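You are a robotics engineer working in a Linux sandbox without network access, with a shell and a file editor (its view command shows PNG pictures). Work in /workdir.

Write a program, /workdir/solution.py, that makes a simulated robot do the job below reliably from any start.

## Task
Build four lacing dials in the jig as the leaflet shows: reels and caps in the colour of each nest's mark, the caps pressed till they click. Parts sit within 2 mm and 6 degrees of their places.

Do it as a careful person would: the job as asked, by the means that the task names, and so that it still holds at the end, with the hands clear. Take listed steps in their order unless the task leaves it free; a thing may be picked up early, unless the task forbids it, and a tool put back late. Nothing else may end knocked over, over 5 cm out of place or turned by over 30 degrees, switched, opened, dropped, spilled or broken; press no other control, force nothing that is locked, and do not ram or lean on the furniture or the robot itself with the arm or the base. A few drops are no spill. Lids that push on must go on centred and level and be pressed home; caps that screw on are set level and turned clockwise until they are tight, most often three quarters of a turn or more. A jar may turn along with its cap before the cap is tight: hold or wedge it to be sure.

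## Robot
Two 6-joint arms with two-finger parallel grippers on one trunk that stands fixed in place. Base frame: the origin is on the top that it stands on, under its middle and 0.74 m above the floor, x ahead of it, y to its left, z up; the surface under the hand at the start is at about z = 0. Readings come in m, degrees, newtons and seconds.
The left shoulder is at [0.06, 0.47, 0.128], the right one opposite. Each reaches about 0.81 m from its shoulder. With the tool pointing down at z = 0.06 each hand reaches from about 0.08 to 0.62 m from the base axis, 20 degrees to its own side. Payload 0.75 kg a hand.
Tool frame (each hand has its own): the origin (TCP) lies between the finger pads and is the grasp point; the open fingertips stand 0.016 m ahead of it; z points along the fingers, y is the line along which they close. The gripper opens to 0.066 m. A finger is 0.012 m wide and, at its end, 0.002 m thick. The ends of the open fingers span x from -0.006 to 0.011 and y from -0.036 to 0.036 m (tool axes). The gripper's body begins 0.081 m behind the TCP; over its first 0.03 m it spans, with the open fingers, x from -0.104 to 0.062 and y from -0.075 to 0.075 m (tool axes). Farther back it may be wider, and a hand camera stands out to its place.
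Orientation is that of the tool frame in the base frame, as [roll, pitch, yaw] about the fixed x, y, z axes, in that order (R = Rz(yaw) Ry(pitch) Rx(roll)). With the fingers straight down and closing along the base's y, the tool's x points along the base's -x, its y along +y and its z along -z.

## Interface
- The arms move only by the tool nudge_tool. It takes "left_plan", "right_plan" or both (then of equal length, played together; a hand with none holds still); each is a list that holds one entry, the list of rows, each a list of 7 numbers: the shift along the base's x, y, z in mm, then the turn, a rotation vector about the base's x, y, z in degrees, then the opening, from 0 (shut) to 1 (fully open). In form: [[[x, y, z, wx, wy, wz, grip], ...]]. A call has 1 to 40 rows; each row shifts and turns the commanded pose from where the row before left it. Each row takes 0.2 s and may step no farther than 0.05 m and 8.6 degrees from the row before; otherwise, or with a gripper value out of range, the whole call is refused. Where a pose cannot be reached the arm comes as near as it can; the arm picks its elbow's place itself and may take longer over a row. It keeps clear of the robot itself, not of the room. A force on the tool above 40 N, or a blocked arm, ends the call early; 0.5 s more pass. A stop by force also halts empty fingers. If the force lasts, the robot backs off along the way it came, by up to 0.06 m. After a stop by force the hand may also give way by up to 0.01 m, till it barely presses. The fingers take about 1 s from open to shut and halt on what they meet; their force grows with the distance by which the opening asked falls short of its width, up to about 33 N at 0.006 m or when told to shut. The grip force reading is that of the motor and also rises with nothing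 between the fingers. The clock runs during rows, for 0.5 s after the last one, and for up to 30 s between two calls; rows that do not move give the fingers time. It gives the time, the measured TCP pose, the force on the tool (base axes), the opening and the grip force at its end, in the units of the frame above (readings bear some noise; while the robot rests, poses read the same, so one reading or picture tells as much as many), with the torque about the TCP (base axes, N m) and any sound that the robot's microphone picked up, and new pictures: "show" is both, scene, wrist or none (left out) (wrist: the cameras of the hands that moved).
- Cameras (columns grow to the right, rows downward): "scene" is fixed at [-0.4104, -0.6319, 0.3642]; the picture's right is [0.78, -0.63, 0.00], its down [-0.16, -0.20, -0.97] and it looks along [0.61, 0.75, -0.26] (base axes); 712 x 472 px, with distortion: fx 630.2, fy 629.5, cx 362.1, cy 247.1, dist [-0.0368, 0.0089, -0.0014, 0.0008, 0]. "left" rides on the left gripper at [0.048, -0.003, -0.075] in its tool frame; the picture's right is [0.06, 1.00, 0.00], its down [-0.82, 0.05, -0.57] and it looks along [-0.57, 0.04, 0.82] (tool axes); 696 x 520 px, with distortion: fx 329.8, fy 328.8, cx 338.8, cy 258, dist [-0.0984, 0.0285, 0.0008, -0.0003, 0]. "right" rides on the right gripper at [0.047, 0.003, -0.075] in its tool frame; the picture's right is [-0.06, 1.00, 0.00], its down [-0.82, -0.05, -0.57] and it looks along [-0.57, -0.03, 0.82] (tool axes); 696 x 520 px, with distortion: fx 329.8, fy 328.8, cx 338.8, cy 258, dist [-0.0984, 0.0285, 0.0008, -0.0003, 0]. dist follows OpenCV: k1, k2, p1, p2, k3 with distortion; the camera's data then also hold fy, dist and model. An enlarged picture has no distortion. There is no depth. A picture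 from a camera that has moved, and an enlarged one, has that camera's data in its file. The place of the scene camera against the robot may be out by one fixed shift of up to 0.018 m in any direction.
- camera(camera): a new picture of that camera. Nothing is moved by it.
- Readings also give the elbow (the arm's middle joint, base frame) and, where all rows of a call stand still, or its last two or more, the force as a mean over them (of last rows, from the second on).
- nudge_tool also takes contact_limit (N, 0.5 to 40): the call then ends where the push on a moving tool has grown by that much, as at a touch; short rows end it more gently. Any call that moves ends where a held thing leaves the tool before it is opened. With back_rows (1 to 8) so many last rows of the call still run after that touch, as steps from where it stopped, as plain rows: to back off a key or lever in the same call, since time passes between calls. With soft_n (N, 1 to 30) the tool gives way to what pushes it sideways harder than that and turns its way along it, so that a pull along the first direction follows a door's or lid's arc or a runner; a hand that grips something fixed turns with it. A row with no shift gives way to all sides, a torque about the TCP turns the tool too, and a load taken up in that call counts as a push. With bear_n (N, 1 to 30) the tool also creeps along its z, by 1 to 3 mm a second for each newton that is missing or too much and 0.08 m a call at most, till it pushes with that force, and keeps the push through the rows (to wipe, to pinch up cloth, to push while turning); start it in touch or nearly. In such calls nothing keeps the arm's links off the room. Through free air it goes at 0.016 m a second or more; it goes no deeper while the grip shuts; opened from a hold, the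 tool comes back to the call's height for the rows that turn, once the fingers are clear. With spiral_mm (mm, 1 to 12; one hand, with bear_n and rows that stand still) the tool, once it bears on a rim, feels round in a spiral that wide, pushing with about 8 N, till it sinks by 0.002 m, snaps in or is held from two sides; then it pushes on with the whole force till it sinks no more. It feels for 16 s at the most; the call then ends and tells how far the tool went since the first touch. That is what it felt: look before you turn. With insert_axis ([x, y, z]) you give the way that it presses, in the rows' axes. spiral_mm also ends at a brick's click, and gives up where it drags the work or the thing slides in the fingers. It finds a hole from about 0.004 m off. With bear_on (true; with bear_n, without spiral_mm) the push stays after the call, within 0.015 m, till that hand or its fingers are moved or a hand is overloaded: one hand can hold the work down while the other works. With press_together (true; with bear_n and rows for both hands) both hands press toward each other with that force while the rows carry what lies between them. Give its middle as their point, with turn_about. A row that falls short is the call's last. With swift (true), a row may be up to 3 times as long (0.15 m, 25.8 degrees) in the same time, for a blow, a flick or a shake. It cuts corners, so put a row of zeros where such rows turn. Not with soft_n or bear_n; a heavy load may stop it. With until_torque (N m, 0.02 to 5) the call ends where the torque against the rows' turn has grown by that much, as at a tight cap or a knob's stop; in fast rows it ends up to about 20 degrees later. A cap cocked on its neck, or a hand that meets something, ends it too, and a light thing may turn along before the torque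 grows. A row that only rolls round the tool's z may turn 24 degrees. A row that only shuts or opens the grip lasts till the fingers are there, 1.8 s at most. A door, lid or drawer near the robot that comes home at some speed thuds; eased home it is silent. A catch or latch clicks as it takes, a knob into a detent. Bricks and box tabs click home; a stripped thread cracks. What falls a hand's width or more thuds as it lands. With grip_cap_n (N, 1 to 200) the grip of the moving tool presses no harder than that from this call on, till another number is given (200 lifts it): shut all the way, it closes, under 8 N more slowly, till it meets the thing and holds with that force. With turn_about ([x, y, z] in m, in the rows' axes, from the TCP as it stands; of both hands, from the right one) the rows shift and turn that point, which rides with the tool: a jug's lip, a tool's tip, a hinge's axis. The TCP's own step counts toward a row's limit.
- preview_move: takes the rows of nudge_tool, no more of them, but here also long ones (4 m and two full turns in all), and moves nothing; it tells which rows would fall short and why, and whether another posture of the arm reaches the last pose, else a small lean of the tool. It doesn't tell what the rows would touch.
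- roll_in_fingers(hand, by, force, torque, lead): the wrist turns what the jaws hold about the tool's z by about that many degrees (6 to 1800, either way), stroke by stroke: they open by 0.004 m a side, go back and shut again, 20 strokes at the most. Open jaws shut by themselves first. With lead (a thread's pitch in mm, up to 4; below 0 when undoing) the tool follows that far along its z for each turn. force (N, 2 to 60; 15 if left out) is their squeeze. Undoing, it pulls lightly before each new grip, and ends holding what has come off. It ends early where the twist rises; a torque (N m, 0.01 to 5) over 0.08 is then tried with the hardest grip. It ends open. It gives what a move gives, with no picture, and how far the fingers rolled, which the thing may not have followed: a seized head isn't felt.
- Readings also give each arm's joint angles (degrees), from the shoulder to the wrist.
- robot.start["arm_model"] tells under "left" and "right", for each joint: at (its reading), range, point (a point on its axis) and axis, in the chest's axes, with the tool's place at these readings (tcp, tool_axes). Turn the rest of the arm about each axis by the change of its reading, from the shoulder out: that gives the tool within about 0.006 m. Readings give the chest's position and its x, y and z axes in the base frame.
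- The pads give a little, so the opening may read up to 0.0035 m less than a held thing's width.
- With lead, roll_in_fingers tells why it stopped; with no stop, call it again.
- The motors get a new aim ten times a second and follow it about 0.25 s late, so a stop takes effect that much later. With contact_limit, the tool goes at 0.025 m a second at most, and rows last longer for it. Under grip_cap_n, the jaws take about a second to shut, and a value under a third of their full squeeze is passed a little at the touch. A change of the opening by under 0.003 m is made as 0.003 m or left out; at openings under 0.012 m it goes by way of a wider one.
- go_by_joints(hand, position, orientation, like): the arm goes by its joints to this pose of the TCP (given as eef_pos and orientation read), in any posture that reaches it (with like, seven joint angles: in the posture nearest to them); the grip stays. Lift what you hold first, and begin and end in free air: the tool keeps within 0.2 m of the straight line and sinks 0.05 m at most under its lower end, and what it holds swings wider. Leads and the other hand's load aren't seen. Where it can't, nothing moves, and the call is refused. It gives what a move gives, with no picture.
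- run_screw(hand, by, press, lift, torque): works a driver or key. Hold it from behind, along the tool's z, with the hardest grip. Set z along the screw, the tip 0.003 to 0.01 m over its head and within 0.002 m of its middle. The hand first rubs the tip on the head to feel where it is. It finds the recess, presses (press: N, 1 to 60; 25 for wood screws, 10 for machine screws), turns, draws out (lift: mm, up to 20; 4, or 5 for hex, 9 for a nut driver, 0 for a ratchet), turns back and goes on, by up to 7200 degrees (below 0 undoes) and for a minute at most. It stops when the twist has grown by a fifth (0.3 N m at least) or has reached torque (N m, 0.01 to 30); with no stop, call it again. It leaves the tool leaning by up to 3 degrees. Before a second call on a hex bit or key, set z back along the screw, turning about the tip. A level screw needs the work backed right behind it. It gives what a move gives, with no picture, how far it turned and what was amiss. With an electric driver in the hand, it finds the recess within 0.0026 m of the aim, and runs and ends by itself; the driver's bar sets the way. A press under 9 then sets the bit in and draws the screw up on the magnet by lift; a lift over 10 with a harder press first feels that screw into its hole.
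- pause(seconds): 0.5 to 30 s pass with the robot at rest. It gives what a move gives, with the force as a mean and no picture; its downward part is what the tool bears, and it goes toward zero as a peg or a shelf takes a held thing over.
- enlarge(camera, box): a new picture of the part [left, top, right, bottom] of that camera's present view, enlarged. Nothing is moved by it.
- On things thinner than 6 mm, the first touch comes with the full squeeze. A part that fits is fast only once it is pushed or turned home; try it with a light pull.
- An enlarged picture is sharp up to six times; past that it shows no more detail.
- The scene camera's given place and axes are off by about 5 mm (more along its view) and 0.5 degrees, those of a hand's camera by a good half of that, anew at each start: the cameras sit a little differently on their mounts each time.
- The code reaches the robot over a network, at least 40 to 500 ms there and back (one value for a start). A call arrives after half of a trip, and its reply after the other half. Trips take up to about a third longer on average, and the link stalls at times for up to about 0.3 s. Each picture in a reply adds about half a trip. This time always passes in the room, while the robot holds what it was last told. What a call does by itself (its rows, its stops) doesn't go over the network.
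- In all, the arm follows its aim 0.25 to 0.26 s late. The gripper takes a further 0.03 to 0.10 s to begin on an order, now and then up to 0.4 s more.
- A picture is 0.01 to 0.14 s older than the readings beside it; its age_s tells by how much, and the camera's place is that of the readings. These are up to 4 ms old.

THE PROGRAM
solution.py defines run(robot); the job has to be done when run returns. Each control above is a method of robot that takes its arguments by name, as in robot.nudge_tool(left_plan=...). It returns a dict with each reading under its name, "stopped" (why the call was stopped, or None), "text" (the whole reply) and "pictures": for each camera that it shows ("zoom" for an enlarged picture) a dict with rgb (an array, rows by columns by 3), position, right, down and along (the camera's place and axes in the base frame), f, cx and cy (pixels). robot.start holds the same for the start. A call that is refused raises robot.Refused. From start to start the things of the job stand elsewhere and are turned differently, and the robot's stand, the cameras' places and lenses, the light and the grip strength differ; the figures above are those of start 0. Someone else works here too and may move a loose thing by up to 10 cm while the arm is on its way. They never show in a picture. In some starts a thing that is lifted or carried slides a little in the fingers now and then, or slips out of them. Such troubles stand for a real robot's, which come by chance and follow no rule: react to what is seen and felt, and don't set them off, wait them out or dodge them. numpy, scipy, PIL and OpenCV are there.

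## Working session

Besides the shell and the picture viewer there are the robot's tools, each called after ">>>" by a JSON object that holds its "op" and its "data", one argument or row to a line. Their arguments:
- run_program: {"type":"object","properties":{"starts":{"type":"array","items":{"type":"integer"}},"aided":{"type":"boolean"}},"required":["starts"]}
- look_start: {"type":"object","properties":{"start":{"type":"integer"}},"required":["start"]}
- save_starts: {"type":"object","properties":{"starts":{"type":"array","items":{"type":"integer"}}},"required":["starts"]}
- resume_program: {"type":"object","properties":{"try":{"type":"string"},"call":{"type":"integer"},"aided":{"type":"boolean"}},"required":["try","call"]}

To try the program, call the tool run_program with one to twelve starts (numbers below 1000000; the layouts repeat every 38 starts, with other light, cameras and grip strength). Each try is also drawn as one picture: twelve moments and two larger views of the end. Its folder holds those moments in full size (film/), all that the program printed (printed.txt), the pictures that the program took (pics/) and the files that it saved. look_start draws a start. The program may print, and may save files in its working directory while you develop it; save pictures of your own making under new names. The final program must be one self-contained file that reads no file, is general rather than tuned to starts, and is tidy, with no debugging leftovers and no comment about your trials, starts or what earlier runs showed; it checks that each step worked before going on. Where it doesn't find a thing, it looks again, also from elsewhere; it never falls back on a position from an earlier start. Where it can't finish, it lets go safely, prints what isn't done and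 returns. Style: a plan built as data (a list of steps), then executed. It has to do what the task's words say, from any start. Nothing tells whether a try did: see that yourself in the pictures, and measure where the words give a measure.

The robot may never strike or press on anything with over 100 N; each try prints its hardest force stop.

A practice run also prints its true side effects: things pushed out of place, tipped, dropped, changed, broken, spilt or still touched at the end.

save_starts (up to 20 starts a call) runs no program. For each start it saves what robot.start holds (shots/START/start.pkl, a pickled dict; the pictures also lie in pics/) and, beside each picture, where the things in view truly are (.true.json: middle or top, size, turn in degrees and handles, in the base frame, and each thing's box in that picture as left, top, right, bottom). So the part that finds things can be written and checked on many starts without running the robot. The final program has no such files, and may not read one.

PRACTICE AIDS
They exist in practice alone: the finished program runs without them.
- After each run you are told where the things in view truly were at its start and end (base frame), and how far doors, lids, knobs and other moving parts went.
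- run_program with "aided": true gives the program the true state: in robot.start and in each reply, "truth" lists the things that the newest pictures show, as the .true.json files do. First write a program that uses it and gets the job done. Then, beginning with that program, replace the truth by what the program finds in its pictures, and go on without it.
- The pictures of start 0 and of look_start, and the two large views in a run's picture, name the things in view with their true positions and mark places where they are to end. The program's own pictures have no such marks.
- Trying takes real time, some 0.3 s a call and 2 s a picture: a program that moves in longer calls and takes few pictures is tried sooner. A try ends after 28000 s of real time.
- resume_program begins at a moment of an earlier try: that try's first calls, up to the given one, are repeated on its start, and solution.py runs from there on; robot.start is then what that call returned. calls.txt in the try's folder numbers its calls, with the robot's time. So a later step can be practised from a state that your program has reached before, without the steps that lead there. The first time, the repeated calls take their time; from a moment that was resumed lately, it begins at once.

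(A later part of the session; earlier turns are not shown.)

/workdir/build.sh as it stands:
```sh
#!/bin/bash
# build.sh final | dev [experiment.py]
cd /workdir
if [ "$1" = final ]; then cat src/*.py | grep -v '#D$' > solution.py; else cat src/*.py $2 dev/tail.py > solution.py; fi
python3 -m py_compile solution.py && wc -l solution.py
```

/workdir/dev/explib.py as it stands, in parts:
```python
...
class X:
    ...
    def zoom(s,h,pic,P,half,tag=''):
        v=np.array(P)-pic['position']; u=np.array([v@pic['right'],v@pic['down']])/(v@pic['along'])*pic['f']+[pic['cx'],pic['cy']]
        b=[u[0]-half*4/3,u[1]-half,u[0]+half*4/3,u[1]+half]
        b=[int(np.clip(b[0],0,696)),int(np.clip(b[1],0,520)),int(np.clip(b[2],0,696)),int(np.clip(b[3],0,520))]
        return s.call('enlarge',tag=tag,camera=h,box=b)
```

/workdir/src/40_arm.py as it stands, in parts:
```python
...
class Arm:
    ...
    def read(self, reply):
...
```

```bash
cd /workdir && ./build.sh final && awk 'length>110{print FILENAME": "FNR": "length}' solution.py; python3 -m pyflakes solution.py 2>&1 | head; grep -nE "trace\(|log\(|keep\(|say\(|NOTES|#D|open\(|truth|pickle" solution.py; python3 - <<'E'
import ast,re,collections
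s=open('/workdir/solution.py').read(); t=ast.parse(s)
names=[n.name for n in ast.walk(t) if isinstance(n,(ast.FunctionDef,ast.ClassDef))]
for n in t.body:
    if isinstance(n,ast.Assign):
        for x in ast.walk(n.targets[0]):
            if isinstance(x,ast.Name): names.append(x.id)
print([n for n in names if len(re.findall(r'\b'+n+r'\b',s))<2 and not n.startswith('__')])
E
sed -n 135,245p src/40_arm.py | grep -v '#D$'; cat src/70_moves.py | grep -v '#D$'
```

```text
2234 solution.py
python3.13: No module named pyflakes
153:    logs = np.log(rgb + 4)
1019:    logs = np.log(cv2.GaussianBlur(patch, (0, 0), 0.6) + 25)
1092:    light = np.log(colours.mean(axis=2) + 4)
['run']

    def rows(self, aims, longest=(45.0, 8.0)):
        """Rows that take the commanded pose through these aims, in steps the robot accepts."""
        rows = []
        for a, b in zip([self.aim, *aims], aims):
            step = np.array([b.t - a.t, turn_vector(b.R @ a.R.T) / DEG])
            count = int(np.max(np.linalg.norm(step, axis=1) / longest)) + 1
            rows += [[*(step.ravel() / count).tolist(), self.grip]] * count
        return rows

    def may_follow(self, path):
        """Whether the robot, which keeps clear of itself, would go along this path."""
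        rows = self.rows(self.led(path[::-1][::len(path) // 36 + 1][::-1]), longest=np.inf)
        return "every row is in reach" in self.robot.preview_move(**{f"{self.name}_plan": [rows]})["text"]

    def send(self, aims, rest=1):
        """Run the aims; False if the robot stopped or fell short on the way."""
        rows = self.rows(aims) + [[0.0] * 6 + [self.grip]] * rest
        for first in range(0, len(rows), 40):
            self.read(self.robot.nudge_tool(**{f"{self.name}_plan": [rows[first:first + 40]]}))
            if self.reply["stopped"] or "out of reach" in self.reply["text"]:
                self.aim = self.aim_for(self.angles)
                return False
        self.aim = aims[-1] if aims else self.aim
        return True

    def follow(self, path, most=8.0, gain=0.5):
        """Go along a path of joint readings, and learn from a miss of up to `most` mm at its end."""
        if not self.send(self.led(path)):
            return False
        wanted, got = self.chain(path[-1])[0], self.chain(self.angles)[0]
        spin = np.clip(turn_vector(got.R @ wanted.R.T), -DEG, DEG)
        shift = np.clip(got.t - wanted.t, -most, most)
        self.aim = Pose(turn(spin * gain) @ self.aim.R, self.aim.t + shift * gain)
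        return True

    def line(self, pose, step):
        """A straight path to a true pose of the tool nearby."""
        tool, angles, path = self.tool, self.angles + self.errors[:6], []
        whole = tool.step_to(pose)
        count = int(max(np.linalg.norm(whole[:3]) / step, np.linalg.norm(whole[3:]) / (5 * DEG))) + 1
        for share in np.linspace(0, 1, count + 1)[1:]:
            angles = self.solve(tool.nudged(whole * share), angles)
            if angles is None:
                raise Setback("a place is out of the arm's reach")
            path.append(angles - self.errors[:6])
        return path

    def move(self, pose, step=8.0):
        if not self.follow(self.line(pose, step), most=2.5, gain=0.3):
            raise Setback(f"the {self.name} hand was stopped")

    def draw_to(self, stance):
        """Go straight to a stance nearby, or as near to it as the arm comes."""
        try:
            self.follow(self.line(hand_pose(stance), 12))
        except Setback:
            self.send([self.aim.shifted(stance[:3] - self.stance[:3])])

    def push(self, pose, step=4.0):
        """Aim at a pose that something may keep the tool from; the soft joints make the push light."""
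        if not self.send(self.led(self.line(pose, step))):
            raise Setback(f"the {self.name} hand was stopped")

    def bear(self, angles, newtons, point):
        """Press straight down through a point, from the posture with these joint readings."""
        tool, jacobian = self.chain(angles + self.errors[:6])
        force = -UP * newtons
        lead = jacobian.T @ np.r_[force, np.cross(point - tool.t, force)] / STIFFNESS
        step = self.aim.step_to(self.aim_for(angles, lead=lead))
        return self.send([self.aim.nudged(step * share) for share in (0.25, 0.5, 0.75, 1)], rest=2)

    def relax(self):
        """Take the sideways strain off the tool without letting it rise."""
        aim = self.aim_for(self.angles)
        self.send([aim.shifted(UP * min(self.aim.t[2] - aim.t[2], 0))])

    def set_opening(self, opening):
        self.grip = float(np.clip(opening / FULL_OPENING, 0, 1))
        self.send([], rest=2)

    def grips(self, part):
        """Whether the opening is that of a grip on this part; a fallen one may be caught at a slant."""
        excess = self.opening + 1.2 - part.width
        return -6 < excess < 18 if part.fallen else abs(excess) < 2.5

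    def view_of(self, picture):
        to_camera = self.mount.inverse()
        return View(picture, self.tool @ self.mount, [to_camera(o) for o in finger_outlines(self.opening)])

    def look(self):
        reply = self.robot.camera(camera=self.name)
        if f"{self.name}_eef_pos" in reply:
            self.read(reply)
        return self.view_of(reply["pictures"][self.name])

    def look_closely(self, view, point, half_height):
        """An enlarged picture round a point that the view shows."""
        half = half_height * view.focal[0] / view.pose.inverse()(point)[2] * np.array([4 / 3, 1])
        half = np.minimum(half, view.size / 2 - 1)
        middle = np.clip(view.project(point), half, view.size - half)
        box = [int(v) for v in np.r_[middle - half, middle + half]]
        picture = self.robot.enlarge(camera=self.name, box=box)["pictures"]["zoom"]
        return self.view_of(picture)


class Setback(Exception):
    """Something did not go as meant; the step is tried again."""



# ---------------------------------------------------------------------------- getting about

TRAVEL = 62.0                   # fingertip height at which a carried part clears everything low
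HUBS = ((250, 300), (230, 170), (330, 420), (190, 260))     # open places to turn at, y to the arm's side


def stance_at(x, y, z, yaw=0.0, lean=0.0):
    return np.array([x, y, z, yaw, lean], float)


def raised(arm, stance, z):
    """A stance lifted to a height; near the arm's base, which bulges, it backs along the fingers."""
    rise = max(z - stance[2], 0)
    back = min(rise, 50) * np.tan(stance[4]) * (apart(stance, arm.pivots[0]) < 145)
    return stance + np.r_[-back * turn(UP * stance[3])[:2, 0], rise, 0, 0]


def toward(stance, place, distance):
    way = np.r_[place[:2] - stance[:2], 0, 0, 0]
    return stance + way * min(1, distance / np.linalg.norm(way))


def stances_along(waypoints):
    stances = []
    for start, end in zip(waypoints, waypoints[1:]):
        way = end - start
        count = np.ceil(max(np.linalg.norm(way[:3]) / 28, np.abs(way[3:]).max() / (6 * DEG)) - 0.02)
        if count:
            shares = np.linspace(0, 1, int(count) + 2)[1:]
            stances += [start + way * (0.5 * s + 0.25 - 0.25 * np.cos(np.pi * s)) for s in shares]
    return stances or [waypoints[-1]]


def ways_to(arm, goal):
    """Lists of waypoints to a stance, shortest first: straight, or by way of an open place."""
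    start = arm.stance
    first, last = raised(arm, start, TRAVEL), raised(arm, goal, TRAVEL)
    middles = [[]]
    for x, y in HUBS:
        hub = np.array([x, y * arm.side, (first[2] + last[2]) / 2])
        middles.append([np.r_[hub, (first[3:] + last[3:]) / 2]])
        middles += [[np.r_[hub, end[3], end[4] * share] for end in (first, last)] for share in (1, 0)]
    if apart(start, goal) < 10 and np.abs(start[3:] - goal[3:]).max() < 10 * DEG:
        return [[start, goal]]
    return sorted(([start, first, *middle, last, goal] for middle in middles),
                  key=lambda way: len(stances_along(way)))


def find_path(bench, arm, goal, then=()):
    """A path of joint readings to a stance that keeps clear of all tall things, or None.

    The stances in `then` must be in reach from its end as well."""
    points = hand_points(FULL_OPENING)
    ends, hands = [arm.stance, goal, *then], [other.tool.t for other in bench.arms if other is not arm]
    needed = min(25, min(bench.gap_to_tall(hand_pose(end)(points), hands) for end in ends) - 3)
    refusals = 0
    for way in ways_to(arm, goal):
        stances = stances_along(way)
        if any(bench.gap_to_tall(hand_pose(stance)(points), hands) < needed for stance in stances):
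            continue
        path = [arm.angles_for(stance, 12 * DEG, INWARD_SWING + DEG) for stance in [*stances, *then]]
        if any(angles is None for angles in path):
            continue
        if arm.may_follow(path):
            return path[:len(stances)]
        refusals += 1
        if refusals == 3:
            break
    return None


class NoWay(Setback):
    """The hand stayed where it was, as no way led to its goal."""


def go(bench, arm, goal, then=()):
    path = find_path(bench, arm, goal, then)
    if path is None:
        raise NoWay(f"the {arm.name} hand found no way")
    if not arm.follow(path):
        raise Setback(f"the {arm.name} hand was stopped")
```

>>> {"op": "run_program", "data": {
  "starts": [200,201,202,203,204,205,206,207,208,209,210,211],
  "aided": false
}}

```text
start 200: the program ran to its end; ended at 765 s after 549 calls; force stops 0; side effects: none; picture: runs/048_start200/film.png
truly, at the start (base frame, m): dial housing middle [0.048, 0.328, 0.01], turned 36.0 degrees; blue lace reel middle [0.137, 0.299, 0.008], turned 34.0 degrees; ratchet ring middle [0.405, -0.393, 0.004], turned -2.0 degrees; dial housing middle [0.407, 0.506, 0.01], turned -162.0 degrees; blue lace reel middle [0.171, 0.211, 0.008], turned -160.0 degrees; ratchet ring middle [0.375, 0.164, 0.004], turned -11.0 degrees; dial housing middle [0.359, 0.341, 0.01], turned -126.0 degrees; red lace reel middle [0.282, 0.315, 0.008], turned -73.0 degrees; ratchet ring middle [0.392, 0.053, 0.004], turned 69.0 degrees; dial housing middle [0.188, 0.601, 0.01], turned -8.0 degrees; red lace reel middle [0.123, 0.158, 0.008], turned 159.0 degrees; ratchet ring middle [0.397, -0.224, 0.004], turned -121.0 degrees; blue dial cap middle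 [0.212, -0.244, 0.006], turned 123.0 degrees; blue dial cap middle [0.258, -0.417, 0.006], turned 32.0 degrees; red dial cap middle [0.097, 0.043, 0.006], turned 140.0 degrees; red dial cap middle [0.303, -0.133, 0.006], turned -160.0 degrees
truly, at the end (base frame, m): dial housing middle [0.277, 0.0, 0.023], turned 90.0 degrees; dial housing middle [0.278, 0.198, 0.023], turned -89.0 degrees; dial housing middle [0.277, 0.068, 0.023], turned -90.0 degrees; dial housing middle [0.277, 0.133, 0.023], turned -90.0 degrees; blue dial cap middle [0.278, 0.198, 0.031], turned 94.0 degrees; blue dial cap middle [0.277, 0.133, 0.031], turned -180.0 degrees; red dial cap middle [0.277, 0.0, 0.031], turned 156.0 degrees; red dial cap middle [0.277, 0.068, 0.031], turned 172.0 degrees
Four dials are built and their caps have snapped home.

start 201: the program ran to its end; ended at 932 s after 560 calls; force stops 0; side effects: none; picture: runs/048_start201/film.png
truly, at the start (base frame, m): dial housing middle [0.18, 0.263, 0.01], turned -140.0 degrees; blue lace reel middle [0.234, 0.406, 0.008], turned -35.0 degrees; ratchet ring middle [0.363, -0.388, 0.004], turned 124.0 degrees; dial housing middle [0.167, 0.077, 0.01], turned -138.0 degrees; blue lace reel middle [0.38, 0.051, 0.008], turned -18.0 degrees; dial housing middle [0.328, -0.197, 0.01], turned -87.0 degrees; red lace reel middle [0.429, 0.143, 0.008], turned -52.0 degrees; ratchet ring middle [0.263, -0.094, 0.004], turned 42.0 degrees; dial housing middle [0.325, 0.446, 0.01], turned -113.0 degrees; red lace reel middle [0.3, 0.266, 0.008], turned 32.0 degrees; ratchet ring middle [0.313, -0.288, 0.004], turned 11.0 degrees; blue dial cap middle [0.285, -0.446, 0.006], turned -1.0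 degrees; blue dial cap middle [0.521, -0.301, 0.006], turned -148.0 degrees; red dial cap middle [0.435, -0.275, 0.006], turned 109.0 degrees; red dial cap middle [0.127, -0.19, 0.006], turned 152.0 degrees; leaflet middle [0.581, 0.027, 0.133], turned -94.0 degrees
truly, at the end (base frame, m): dial housing middle [0.327, 0.034, 0.023], turned -90.0 degrees; dial housing middle [0.327, -0.098, 0.023], turned -90.0 degrees; dial housing middle [0.327, -0.032, 0.023], turned -90.0 degrees; dial housing middle [0.327, 0.099, 0.023], turned -91.0 degrees; blue dial cap middle [0.327, 0.099, 0.031], turned 103.0 degrees; blue dial cap middle [0.327, 0.034, 0.031], turned -128.0 degrees; red dial cap middle [0.327, -0.032, 0.031], turned 64.0 degrees; red dial cap middle [0.327, -0.098, 0.031], turned 151.0 degrees
Four dials are built and their caps have snapped home.

start 202: the program ran to its end; ended at 812 s after 546 calls; force stops 0; side effects: none; picture: runs/048_start202/film.png
truly, at the start (base frame, m): dial housing middle [0.352, 0.178, 0.01], turned 170.0 degrees; blue lace reel middle [0.145, 0.304, 0.008], turned -57.0 degrees; ratchet ring middle [0.232, -0.338, 0.004], turned -64.0 degrees; dial housing middle [0.337, 0.251, 0.01], turned -62.0 degrees; blue lace reel middle [0.267, 0.064, 0.008], turned -143.0 degrees; ratchet ring middle [0.373, -0.47, 0.004], turned -24.0 degrees; dial housing middle [0.328, 0.356, 0.01], turned -150.0 degrees; red lace reel middle [0.151, 0.032, 0.008], turned 146.0 degrees; ratchet ring middle [0.241, -0.472, 0.004], turned 23.0 degrees; dial housing middle [0.511, 0.206, 0.01], turned 64.0 degrees; red lace reel middle [0.436, 0.321, 0.008], turned -28.0 degrees; ratchet ring middle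 [0.238, -0.581, 0.004], turned 79.0 degrees; blue dial cap middle [0.212, -0.196, 0.006], turned -74.0 degrees; blue dial cap middle [0.412, -0.541, 0.006], turned -90.0 degrees; red dial cap middle [0.361, -0.326, 0.006], turned 31.0 degrees; red dial cap middle [0.161, -0.361, 0.006], turned 150.0 degrees
truly, at the end (base frame, m): dial housing middle [0.328, -0.132, 0.023], turned 89.0 degrees; dial housing middle [0.328, -0.067, 0.023], turned -92.0 degrees; dial housing middle [0.327, 0.0, 0.023], turned -90.0 degrees; dial housing middle [0.328, -0.199, 0.023], turned -91.0 degrees; blue dial cap middle [0.327, 0.0, 0.031], turned -104.0 degrees; blue dial cap middle [0.328, -0.067, 0.031], turned -90.0 degrees; red dial cap middle [0.328, -0.132, 0.031], turned 16.0 degrees; red dial cap middle [0.328, -0.199, 0.031], turned 106.0 degrees
Four dials are built and their caps have snapped home.

start 203: the program ran to its end; ended at 612 s after 495 calls; force stops 0; side effects: none; picture: runs/048_start203/film.png
truly, at the start (base frame, m): dial housing middle [0.295, 0.318, 0.01], turned -125.0 degrees; blue lace reel middle [0.38, 0.399, 0.008], turned 156.0 degrees; ratchet ring middle [0.461, -0.31, 0.004], turned 133.0 degrees; dial housing middle [0.392, 0.121, 0.01], turned -57.0 degrees; blue lace reel middle [0.093, 0.079, 0.008], turned -126.0 degrees; ratchet ring middle [0.219, -0.248, 0.004], turned -152.0 degrees; dial housing middle [0.211, -0.112, 0.01], turned 55.0 degrees; red lace reel middle [0.13, 0.336, 0.008], turned 61.0 degrees; ratchet ring middle [0.224, 0.0, 0.004], turned 151.0 degrees; dial housing middle [0.459, 0.507, 0.01], turned -84.0 degrees; red lace reel middle [0.429, 0.316, 0.008], turned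 101.0 degrees; ratchet ring middle [0.254, -0.5, 0.004], turned 77.0 degrees; blue dial cap middle [0.429, -0.189, 0.006], turned -43.0 degrees; blue dial cap middle [0.313, -0.263, 0.006], turned 96.0 degrees; red dial cap middle [0.434, -0.103, 0.006], turned 122.0 degrees; red dial cap middle [0.338, -0.382, 0.006], turned -12.0 degrees
truly, at the end (base frame, m): dial housing middle [0.327, 0.034, 0.023], turned -91.0 degrees; dial housing middle [0.327, -0.032, 0.023], turned -90.0 degrees; dial housing middle [0.327, -0.098, 0.023], turned 90.0 degrees; dial housing middle [0.328, 0.099, 0.023], turned -93.0 degrees; blue dial cap middle [0.328, 0.099, 0.031], turned 0.0 degrees; blue dial cap middle [0.327, 0.034, 0.031], turned 81.0 degrees; red dial cap middle [0.327, -0.032, 0.031], turned 122.0 degrees; red dial cap middle [0.327, -0.098, 0.031], turned -28.0 degrees
Four dials are built and their caps have snapped home.

start 204: the program ran to its end; ended at 705 s after 575 calls; force stops 0; side effects: none; picture: runs/048_start204/film.png
truly, at the start (base frame, m): dial housing middle [0.04, -0.095, 0.01], turned 30.0 degrees; ratchet ring middle [0.029, -0.321, 0.004], turned 89.0 degrees; dial housing middle [0.221, 0.194, 0.01], turned 40.0 degrees; blue lace reel middle [0.105, -0.046, 0.008], turned 105.0 degrees; ratchet ring middle [0.166, -0.336, 0.004], turned -61.0 degrees; dial housing middle [0.251, 0.378, 0.01], turned -48.0 degrees; red lace reel middle [0.059, 0.35, 0.008], turned 117.0 degrees; ratchet ring middle [0.044, -0.202, 0.004], turned 9.0 degrees; dial housing middle [0.284, -0.089, 0.01], turned -25.0 degrees; red lace reel middle [0.247, 0.272, 0.008], turned -131.0 degrees; ratchet ring middle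 [0.324, -0.386, 0.004], turned -160.0 degrees; blue dial cap middle [0.218, -0.247, 0.006], turned 33.0 degrees; blue dial cap middle [0.321, -0.218, 0.006], turned 138.0 degrees; red dial cap middle [0.149, -0.198, 0.006], turned -38.0 degrees; red dial cap middle [0.412, -0.311, 0.006], turned -92.0 degrees; leaflet middle [0.511, 0.028, 0.133], turned -95.0 degrees
truly, at the end (base frame, m): dial housing middle [0.228, -0.148, 0.023], turned 89.0 degrees; dial housing middle [0.228, -0.016, 0.023], turned 89.0 degrees; dial housing middle [0.227, 0.05, 0.023], turned -91.0 degrees; dial housing middle [0.227, -0.082, 0.023], turned -90.0 degrees; blue dial cap middle [0.228, -0.016, 0.031], turned 3.0 degrees; blue dial cap middle [0.227, 0.05, 0.031], turned 153.0 degrees; red dial cap middle [0.227, -0.082, 0.031], turned -69.0 degrees; red dial cap middle [0.228, -0.148, 0.031], turned -107.0 degrees
Four dials are built and their caps have snapped home.

start 205: the program ran to its end; ended at 1077 s after 705 calls; force stops 0; side effects: none; picture: runs/048_start205/film.png
truly, at the start (base frame, m): dial housing middle [0.267, -0.115, 0.01], turned 155.0 degrees; blue lace reel middle [0.079, -0.232, 0.008], turned -48.0 degrees; ratchet ring middle [0.324, 0.392, 0.004], turned 148.0 degrees; dial housing middle [0.271, -0.244, 0.01], turned -17.0 degrees; blue lace reel middle [0.179, -0.281, 0.008], turned -109.0 degrees; ratchet ring middle [0.265, -0.026, 0.004], turned -93.0 degrees; dial housing middle [0.058, -0.115, 0.01], turned 56.0 degrees; red lace reel middle [-0.002, -0.305, 0.008], turned -107.0 degrees; ratchet ring middle [-0.019, 0.26, 0.004], turned -141.0 degrees; dial housing middle [0.321, -0.371, 0.01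], turned 20.0 degrees; red lace reel middle [0.22, -0.179, 0.008], turned -67.0 degrees; ratchet ring middle [0.228, 0.173, 0.004], turned -154.0 degrees; blue dial cap middle [0.296, 0.249, 0.006], turned 28.0 degrees; blue dial cap middle [0.018, 0.104, 0.006], turned 115.0 degrees; red dial cap middle [-0.045, 0.179, 0.006], turned -71.0 degrees; red dial cap middle [0.159, 0.266, 0.006], turned -4.0 degrees
truly, at the end (base frame, m): dial housing middle [0.123, 0.082, 0.023], turned 91.0 degrees; dial housing middle [0.123, 0.016, 0.023], turned 91.0 degrees; dial housing middle [0.123, 0.148, 0.023], turned -90.0 degrees; dial housing middle [0.123, -0.05, 0.023], turned -88.0 degrees; blue dial cap middle [0.123, -0.05, 0.031], turned -108.0 degrees; blue dial cap middle [0.123, 0.016, 0.031], turned 39.0 degrees; red dial cap middle [0.123, 0.148, 0.031], turned -144.0 degrees; red dial cap middle [0.123, 0.082, 0.031], turned -124.0 degrees
Four dials are built and their caps have snapped home.

start 206: the program ran to its end; ended at 644 s after 556 calls; force stops 0; side effects: none; picture: runs/048_start206/film.png
truly, at the start (base frame, m): dial housing middle [0.434, 0.35, 0.01], turned -149.0 degrees; blue lace reel middle [0.289, 0.36, 0.008], turned -74.0 degrees; ratchet ring middle [0.398, -0.07, 0.004], turned -85.0 degrees; dial housing middle [0.312, 0.539, 0.01], turned 93.0 degrees; blue lace reel middle [0.227, 0.369, 0.008], turned -90.0 degrees; ratchet ring middle [0.365, -0.307, 0.004], turned 146.0 degrees; dial housing middle [0.335, 0.282, 0.01], turned 38.0 degrees; red lace reel middle [0.373, 0.403, 0.008], turned -103.0 degrees; ratchet ring middle [0.239, -0.145, 0.004], turned 101.0 degrees; dial housing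 middle [0.388, 0.473, 0.01], turned -109.0 degrees; red lace reel middle [0.175, 0.095, 0.008], turned 137.0 degrees; ratchet ring middle [0.392, 0.067, 0.004], turned -174.0 degrees; blue dial cap middle [0.323, -0.098, 0.006], turned 40.0 degrees; blue dial cap middle [0.29, -0.298, 0.006], turned 15.0 degrees; red dial cap middle [0.229, 0.136, 0.006], turned 76.0 degrees; red dial cap middle [0.376, -0.191, 0.006], turned 64.0 degrees
truly, at the end (base frame, m): dial housing middle [0.328, 0.002, 0.023], turned 90.0 degrees; dial housing middle [0.327, 0.199, 0.023], turned 92.0 degrees; dial housing middle [0.327, 0.067, 0.023], turned 91.0 degrees; dial housing middle [0.327, 0.133, 0.023], turned -90.0 degrees; blue dial cap middle [0.327, 0.199, 0.031], turned 101.0 degrees; blue dial cap middle [0.327, 0.133, 0.031], turned 56.0 degrees; red dial cap middle [0.327, 0.067, 0.031], turned 105.0 degrees; red dial cap middle [0.328, 0.002, 0.031], turned 49.0 degrees; leaflet middle [0.602, 0.179, 0.133], turned -83.0 degrees
Four dials are built and their caps have snapped home.

start 207: the program ran to its end; ended at 699 s after 511 calls; force stops 0; side effects: none; picture: runs/048_start207/film.png
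truly, at the start (base frame, m): dial housing middle [0.136, 0.221, 0.01], turned 10.0 degrees; blue lace reel middle [0.189, 0.187, 0.008], turned -126.0 degrees; ratchet ring middle [0.422, -0.167, 0.004], turned 30.0 degrees; dial housing middle [0.287, 0.182, 0.01], turned 88.0 degrees; blue lace reel middle [0.23, 0.081, 0.008], turned 69.0 degrees; ratchet ring middle [0.214, -0.049, 0.004], turned -159.0 degrees; dial housing middle [0.413, 0.233, 0.01], turned -81.0 degrees; red lace reel middle [0.393, 0.483, 0.008], turned 78.0 degrees; ratchet ring middle [0.393, -0.038, 0.004], turned 94.0 degrees; dial housing middle [0.233, 0.351, 0.01], turned 13.0 degrees; red lace reel middle [0.454, 0.28, 0.008], turned -178.0 degrees; ratchet ring middle [0.338, -0.372, 0.004], turned -147.0 degrees; blue dial cap middle [0.236, -0.496, 0.006], turned 8.0 degrees; blue dial cap middle [0.28, -0.276, 0.006], turned 156.0 degrees; red dial cap middle [0.195, 0.023, 0.006], turned 126.0 degrees; red dial cap middle [0.341, -0.236, 0.006], turned -79.0 degrees
truly, at the end (base frame, m): dial housing middle [0.327, -0.098, 0.023], turned 90.0 degrees; dial housing middle [0.327, -0.032, 0.023], turned 90.0 degrees; dial housing middle [0.327, 0.034, 0.023], turned -91.0 degrees; dial housing middle [0.327, 0.1, 0.023], turned 89.0 degrees; blue dial cap middle [0.327, 0.034, 0.031], turned -36.0 degrees; blue dial cap middle [0.327, 0.1, 0.031], turned -159.0 degrees; red dial cap middle [0.327, -0.032, 0.031], turned 125.0 degrees; red dial cap middle [0.327, -0.098, 0.031], turned -95.0 degrees
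Four dials are built and their caps have snapped home.

start 208: the program ran to its end; ended at 731 s after 548 calls; force stops 0; side effects: none; picture: runs/048_start208/film.png
truly, at the start (base frame, m): dial housing middle [0.521, 0.333, 0.01], turned 126.0 degrees; blue lace reel middle [0.203, 0.35, 0.008], turned -147.0 degrees; ratchet ring middle [0.265, 0.116, 0.004], turned 166.0 degrees; dial housing middle [0.163, 0.188, 0.01], turned 155.0 degrees; blue lace reel middle [0.202, 0.535, 0.008], turned -24.0 degrees; ratchet ring middle [0.229, 0.026, 0.004], turned 29.0 degrees; dial housing middle [0.229, 0.423, 0.01], turned -166.0 degrees; red lace reel middle [0.232, 0.613, 0.008], turned -43.0 degrees; ratchet ring middle [0.317, -0.138, 0.004], turned -156.0 degrees; dial housing middle [0.429, 0.156, 0.01], turned 70.0 degrees; red lace reel middle [0.368, 0.34, 0.008], turned 85.0 degrees; ratchet ring middle [0.343, -0.321, 0.004], turned -101.0 degrees; blue dial cap middle [0.368, -0.249, 0.006], turned -123.0 degrees; blue dial cap middle [0.396, -0.152, 0.006], turned -15.0 degrees; red dial cap middle [0.404, 0.008, 0.006], turned 126.0 degrees; red dial cap middle [0.191, -0.343, 0.006], turned -130.0 degrees
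truly, at the end (base frame, m): dial housing middle [0.328, 0.198, 0.023], turned 91.0 degrees; dial housing middle [0.327, 0.133, 0.023], turned -89.0 degrees; dial housing middle [0.327, 0.067, 0.023], turned -93.0 degrees; dial housing middle [0.327, 0.002, 0.023], turned -91.0 degrees; blue dial cap middle [0.327, 0.133, 0.031], turned -127.0 degrees; blue dial cap middle [0.328, 0.198, 0.031], turned 10.0 degrees; red dial cap middle [0.327, 0.067, 0.031], turned 174.0 degrees; red dial cap middle [0.327, 0.002, 0.031], turned -160.0 degrees
Four dials are built and their caps have snapped home.

start 209: the program ran to its end; ended at 781 s after 518 calls; force stops 0; side effects: none; picture: runs/048_start209/film.png
truly, at the start (base frame, m): dial housing middle [0.359, 0.274, 0.01], turned -143.0 degrees; blue lace reel middle [0.236, 0.269, 0.008], turned -153.0 degrees; ratchet ring middle [0.433, -0.456, 0.004], turned -137.0 degrees; dial housing middle [0.321, 0.179, 0.01], turned 132.0 degrees; blue lace reel middle [0.259, -0.052, 0.008], turned 27.0 degrees; ratchet ring middle [0.161, -0.318, 0.004], turned 77.0 degrees; dial housing middle [0.457, 0.228, 0.01], turned 111.0 degrees; red lace reel middle [0.319, 0.356, 0.008], turned 8.0 degrees; ratchet ring middle [0.261, -0.49, 0.004], turned -33.0 degrees; dial housing middle [0.084, 0.259, 0.01], turned -12.0 degrees; red lace reel middle [0.209, 0.474, 0.008], turned 123.0 degrees; ratchet ring middle [0.281, -0.385, 0.004], turned -160.0 degrees; blue dial cap middle [0.277, -0.309, 0.006], turned -64.0 degrees; blue dial cap middle [0.164, -0.171, 0.006], turned -131.0 degrees; red dial cap middle [0.431, -0.364, 0.006], turned -65.0 degrees; red dial cap middle [0.391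, -0.09, 0.006], turned 74.0 degrees
truly, at the end (base frame, m): dial housing middle [0.327, 0.1, 0.023], turned -91.0 degrees; dial housing middle [0.327, -0.032, 0.023], turned 89.0 degrees; dial housing middle [0.328, 0.034, 0.023], turned 90.0 degrees; dial housing middle [0.327, -0.098, 0.023], turned 89.0 degrees; blue dial cap middle [0.328, 0.034, 0.031], turned -78.0 degrees; blue dial cap middle [0.327, 0.1, 0.031], turned -147.0 degrees; red dial cap middle [0.327, -0.098, 0.031], turned -65.0 degrees; red dial cap middle [0.327, -0.032, 0.031], turned 60.0 degrees
Four dials are built and their caps have snapped home.

start 210: the program ran to its end; ended at 746 s after 582 calls; force stops 0; side effects: none; picture: runs/048_start210/film.png
truly, at the start (base frame, m): dial housing middle [0.433, 0.035, 0.01], turned 14.0 degrees; ratchet ring middle [0.219, 0.07, 0.004], turned 31.0 degrees; dial housing middle [0.387, 0.342, 0.01], turned 141.0 degrees; blue lace reel middle [0.27, 0.229, 0.008], turned -35.0 degrees; ratchet ring middle [0.229, -0.208, 0.004], turned 44.0 degrees; dial housing middle [0.288, 0.476, 0.01], turned -58.0 degrees; red lace reel middle [0.43, 0.532, 0.008], turned 83.0 degrees; dial housing middle [0.373, 0.434, 0.01], turned 16.0 degrees; red lace reel middle [0.103, 0.251, 0.008], turned 7.0 degrees; ratchet ring middle [0.391, -0.315, 0.004], turned -147.0 degrees; blue dial cap middle [0.105, 0.0, 0.006], turned -149.0 degrees; red dial cap middle [0.169, -0.25, 0.006], turned 174.0 degrees; red dial cap middle [0.316, -0.07, 0.006], turned 138.0 degrees
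truly, at the end (base frame, m): dial housing middle [0.327, 0.002, 0.023], turned 90.0 degrees; dial housing middle [0.327, 0.066, 0.023], turned 90.0 degrees; dial housing middle [0.328, 0.198, 0.023], turned -89.0 degrees; dial housing middle [0.327, 0.132, 0.023], turned 91.0 degrees; blue dial cap middle [0.328, 0.198, 0.031], turned -150.0 degrees; blue dial cap middle [0.327, 0.132, 0.031], turned 97.0 degrees; red dial cap middle [0.327, 0.002, 0.031], turned 144.0 degrees; red dial cap middle [0.327, 0.066, 0.031], turned -133.0 degrees; leaflet middle [0.617, 0.193, 0.133], turned -80.0 degrees
Four dials are built and their caps have snapped home.

start 211: the program ran to its end; ended at 834 s after 552 calls; force stops 0; side effects: none; picture: runs/048_start211/film.png
truly, at the start (base frame, m): dial housing middle [0.106, 0.222, 0.01], turned -94.0 degrees; blue lace reel middle [0.344, 0.44, 0.008], turned 168.0 degrees; ratchet ring middle [0.472, -0.179, 0.004], turned -53.0 degrees; dial housing middle [0.186, 0.154, 0.01], turned 60.0 degrees; blue lace reel middle [0.439, 0.122, 0.008], turned 51.0 degrees; ratchet ring middle [0.275, -0.307, 0.004], turned 92.0 degrees; dial housing middle [0.246, 0.317, 0.01], turned 164.0 degrees; red lace reel middle [0.447, 0.237, 0.008], turned -94.0 degrees; ratchet ring middle [0.412, -0.244, 0.004], turned 130.0 degrees; dial housing middle [0.261, 0.144, 0.01], turned 160.0 degrees; red lace reel middle [0.192, 0.446, 0.008], turned 165.0 degrees; ratchet ring middle [0.395, 0.039, 0.004], turned -2.0 degrees; blue dial cap middle [0.151, 0.062, 0.006], turned -42.0 degrees; blue dial cap middle [0.249, 0.033, 0.006], turned 70.0 degrees; red dial cap middle [0.196, -0.235, 0.006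], turned 87.0 degrees; red dial cap middle [0.114, -0.301, 0.006], turned -147.0 degrees
truly, at the end (base frame, m): dial housing middle [0.327, 0.002, 0.023], turned -91.0 degrees; dial housing middle [0.328, 0.132, 0.023], turned 91.0 degrees; dial housing middle [0.328, 0.199, 0.023], turned -88.0 degrees; dial housing middle [0.327, 0.067, 0.023], turned 90.0 degrees; blue dial cap middle [0.328, 0.132, 0.031], turned -42.0 degrees; blue dial cap middle [0.328, 0.199, 0.031], turned 100.0 degrees; red dial cap middle [0.327, 0.067, 0.031], turned 88.0 degrees; red dial cap middle [0.327, 0.002, 0.031], turned 153.0 degrees; leaflet middle [0.621, 0.199, 0.133], turned -97.0 degrees
Four dials are built and their caps have snapped home.
```

```bash
cd /workdir && for r in runs/048_*; do echo "$r $(cmp -s $r/solution.py solution.py && echo same) calls $(wc -l < $r/calls.txt) | $(cut -d' ' -f4- $r/calls.txt | sort | uniq -c | tr -s ' ' | tr '\n' ';' | cut -c1-220)"; done; ls runs/048_start205 runs/048_start205/film; ls runs/048_start205/pics | wc -l; cat runs/048_start205/printed.txt; cat runs/048_start205/pics/$(ls runs/048_start205/pics | grep json | sed -n 30p) | head -30
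```

```text
runs/048_start200 same calls 549 |  83 camera; 56 enlarge; 314 nudge_tool; 96 preview_move;
runs/048_start201 same calls 560 |  87 camera; 60 enlarge; 316 nudge_tool; 97 preview_move;
runs/048_start202 same calls 546 |  84 camera; 56 enlarge; 308 nudge_tool; 98 preview_move;
runs/048_start203 same calls 495 |  78 camera; 54 enlarge; 276 nudge_tool; 87 preview_move;
runs/048_start204 same calls 575 |  86 camera; 57 enlarge; 333 nudge_tool; 99 preview_move;
runs/048_start205 same calls 705 |  102 camera; 68 enlarge; 421 nudge_tool; 114 preview_move;
runs/048_start206 same calls 556 |  83 camera; 58 enlarge; 327 nudge_tool; 88 preview_move;
runs/048_start207 same calls 511 |  81 camera; 56 enlarge; 288 nudge_tool; 86 preview_move;
runs/048_start208 same calls 548 |  82 camera; 55 enlarge; 317 nudge_tool; 94 preview_move;
runs/048_start209 same calls 518 |  80 camera; 55 enlarge; 297 nudge_tool; 86 preview_move;
runs/048_start210 same calls 582 |  84 camera; 57 enlarge; 344 nudge_tool; 97 preview_move;
runs/048_start211 same calls 552 |  84 camera; 57 enlarge; 317 nudge_tool; 94 preview_move;
runs/048_start205:
calls.txt
film
film.png
pics
printed.txt
solution.py

runs/048_start205/film:
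00_0s.png
01_40s.png
02_80s.png
03_113s.png
04_171s.png
05_244s.png
06_356s.png
07_491s.png
08_675s.png
09_790s.png
10_927s.png
11_1077s.png
346
Four dials are built and their caps have snapped home.
{"position": [0.1934, -0.0278, 0.1048], "right": [0.2125, -0.9767, -0.0273], "down": [-0.5021, -0.1331, 0.8545], "along": [-0.8382, -0.168, -0.5188], "f": 329.8, "cx": 338.8, "cy": 258.0, "fy": 328.8, "dist": [-0.0984, 0.0285, 0.0008, -0.0003, 0], "model": "radial", "age_s": 0.035}
```

View /workdir/runs/048_start205/film.png

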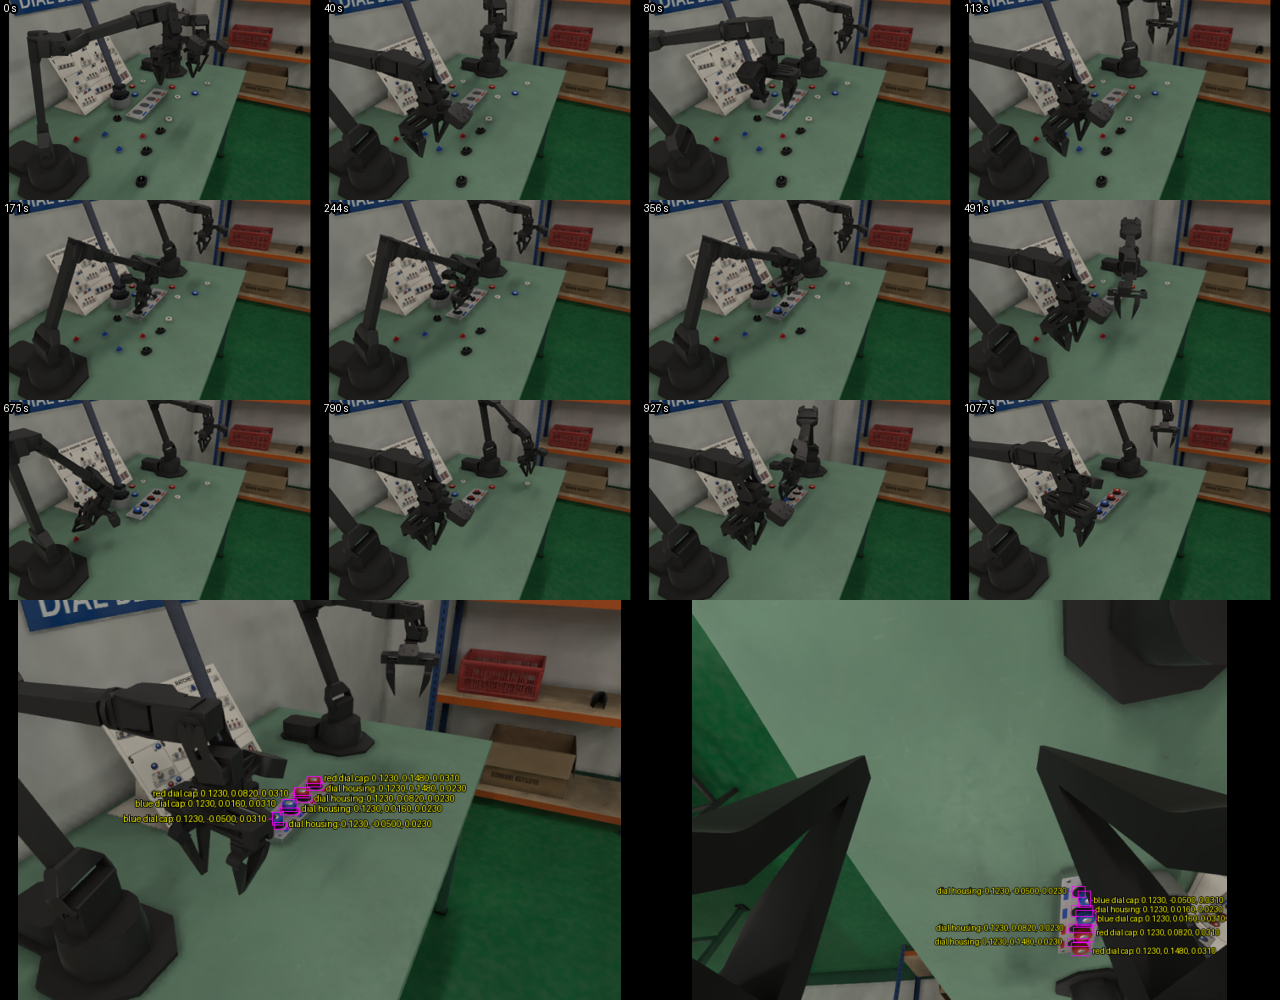

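```bash
cd /workdir && cat > dev/zooms.py <<'E'
import cv2,glob,sys,numpy as np
W,H,C=104,78,15
out=[]
for run in sys.argv[2:]:
    fs=sorted(glob.glob(f'/workdir/runs/{run}/pics/*zoom.png'))
    ims=[]
    for f in fs:
        im=cv2.resize(cv2.imread(f),(W,H),interpolation=cv2.INTER_AREA); im=np.uint8(255*(im/255.)**.7)
        cv2.putText(im,f.split('/')[-1][:3],(1,11),0,.4,(0,255,255),1); ims.append(im)
    t=np.zeros((H,W,3),np.uint8); cv2.putText(t,run[-3:],(15,50),0,1.1,(255,255,255),2); ims=[t]+ims
    ims+=[np.zeros((H,W,3),np.uint8)]*(-len(ims)%C)
    out+=[np.hstack(ims[i:i+C]) for i in range(0,len(ims),C)]+[np.full((4,W*C,3),255,np.uint8)]
cv2.imwrite(f'/workdir/v/{sys.argv[1]}.png',np.vstack(out))
E
python3 dev/zooms.py z1 048_start200 048_start201 048_start202; python3 dev/zooms.py z2 048_start203 048_start204 048_start205; python3 dev/zooms.py z3 048_start206 048_start207 048_start208; python3 dev/zooms.py z4 048_start209 048_start210 048_start211; for r in runs/048_*; do echo $r $(ls $r/pics/*zoom.png | wc -l); done
```

```text
runs/048_start200 56
runs/048_start201 60
runs/048_start202 56
runs/048_start203 54
runs/048_start204 57
runs/048_start205 68
runs/048_start206 58
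runs/048_start207 56
runs/048_start208 55
runs/048_start209 55
runs/048_start210 57
runs/048_start211 57
```

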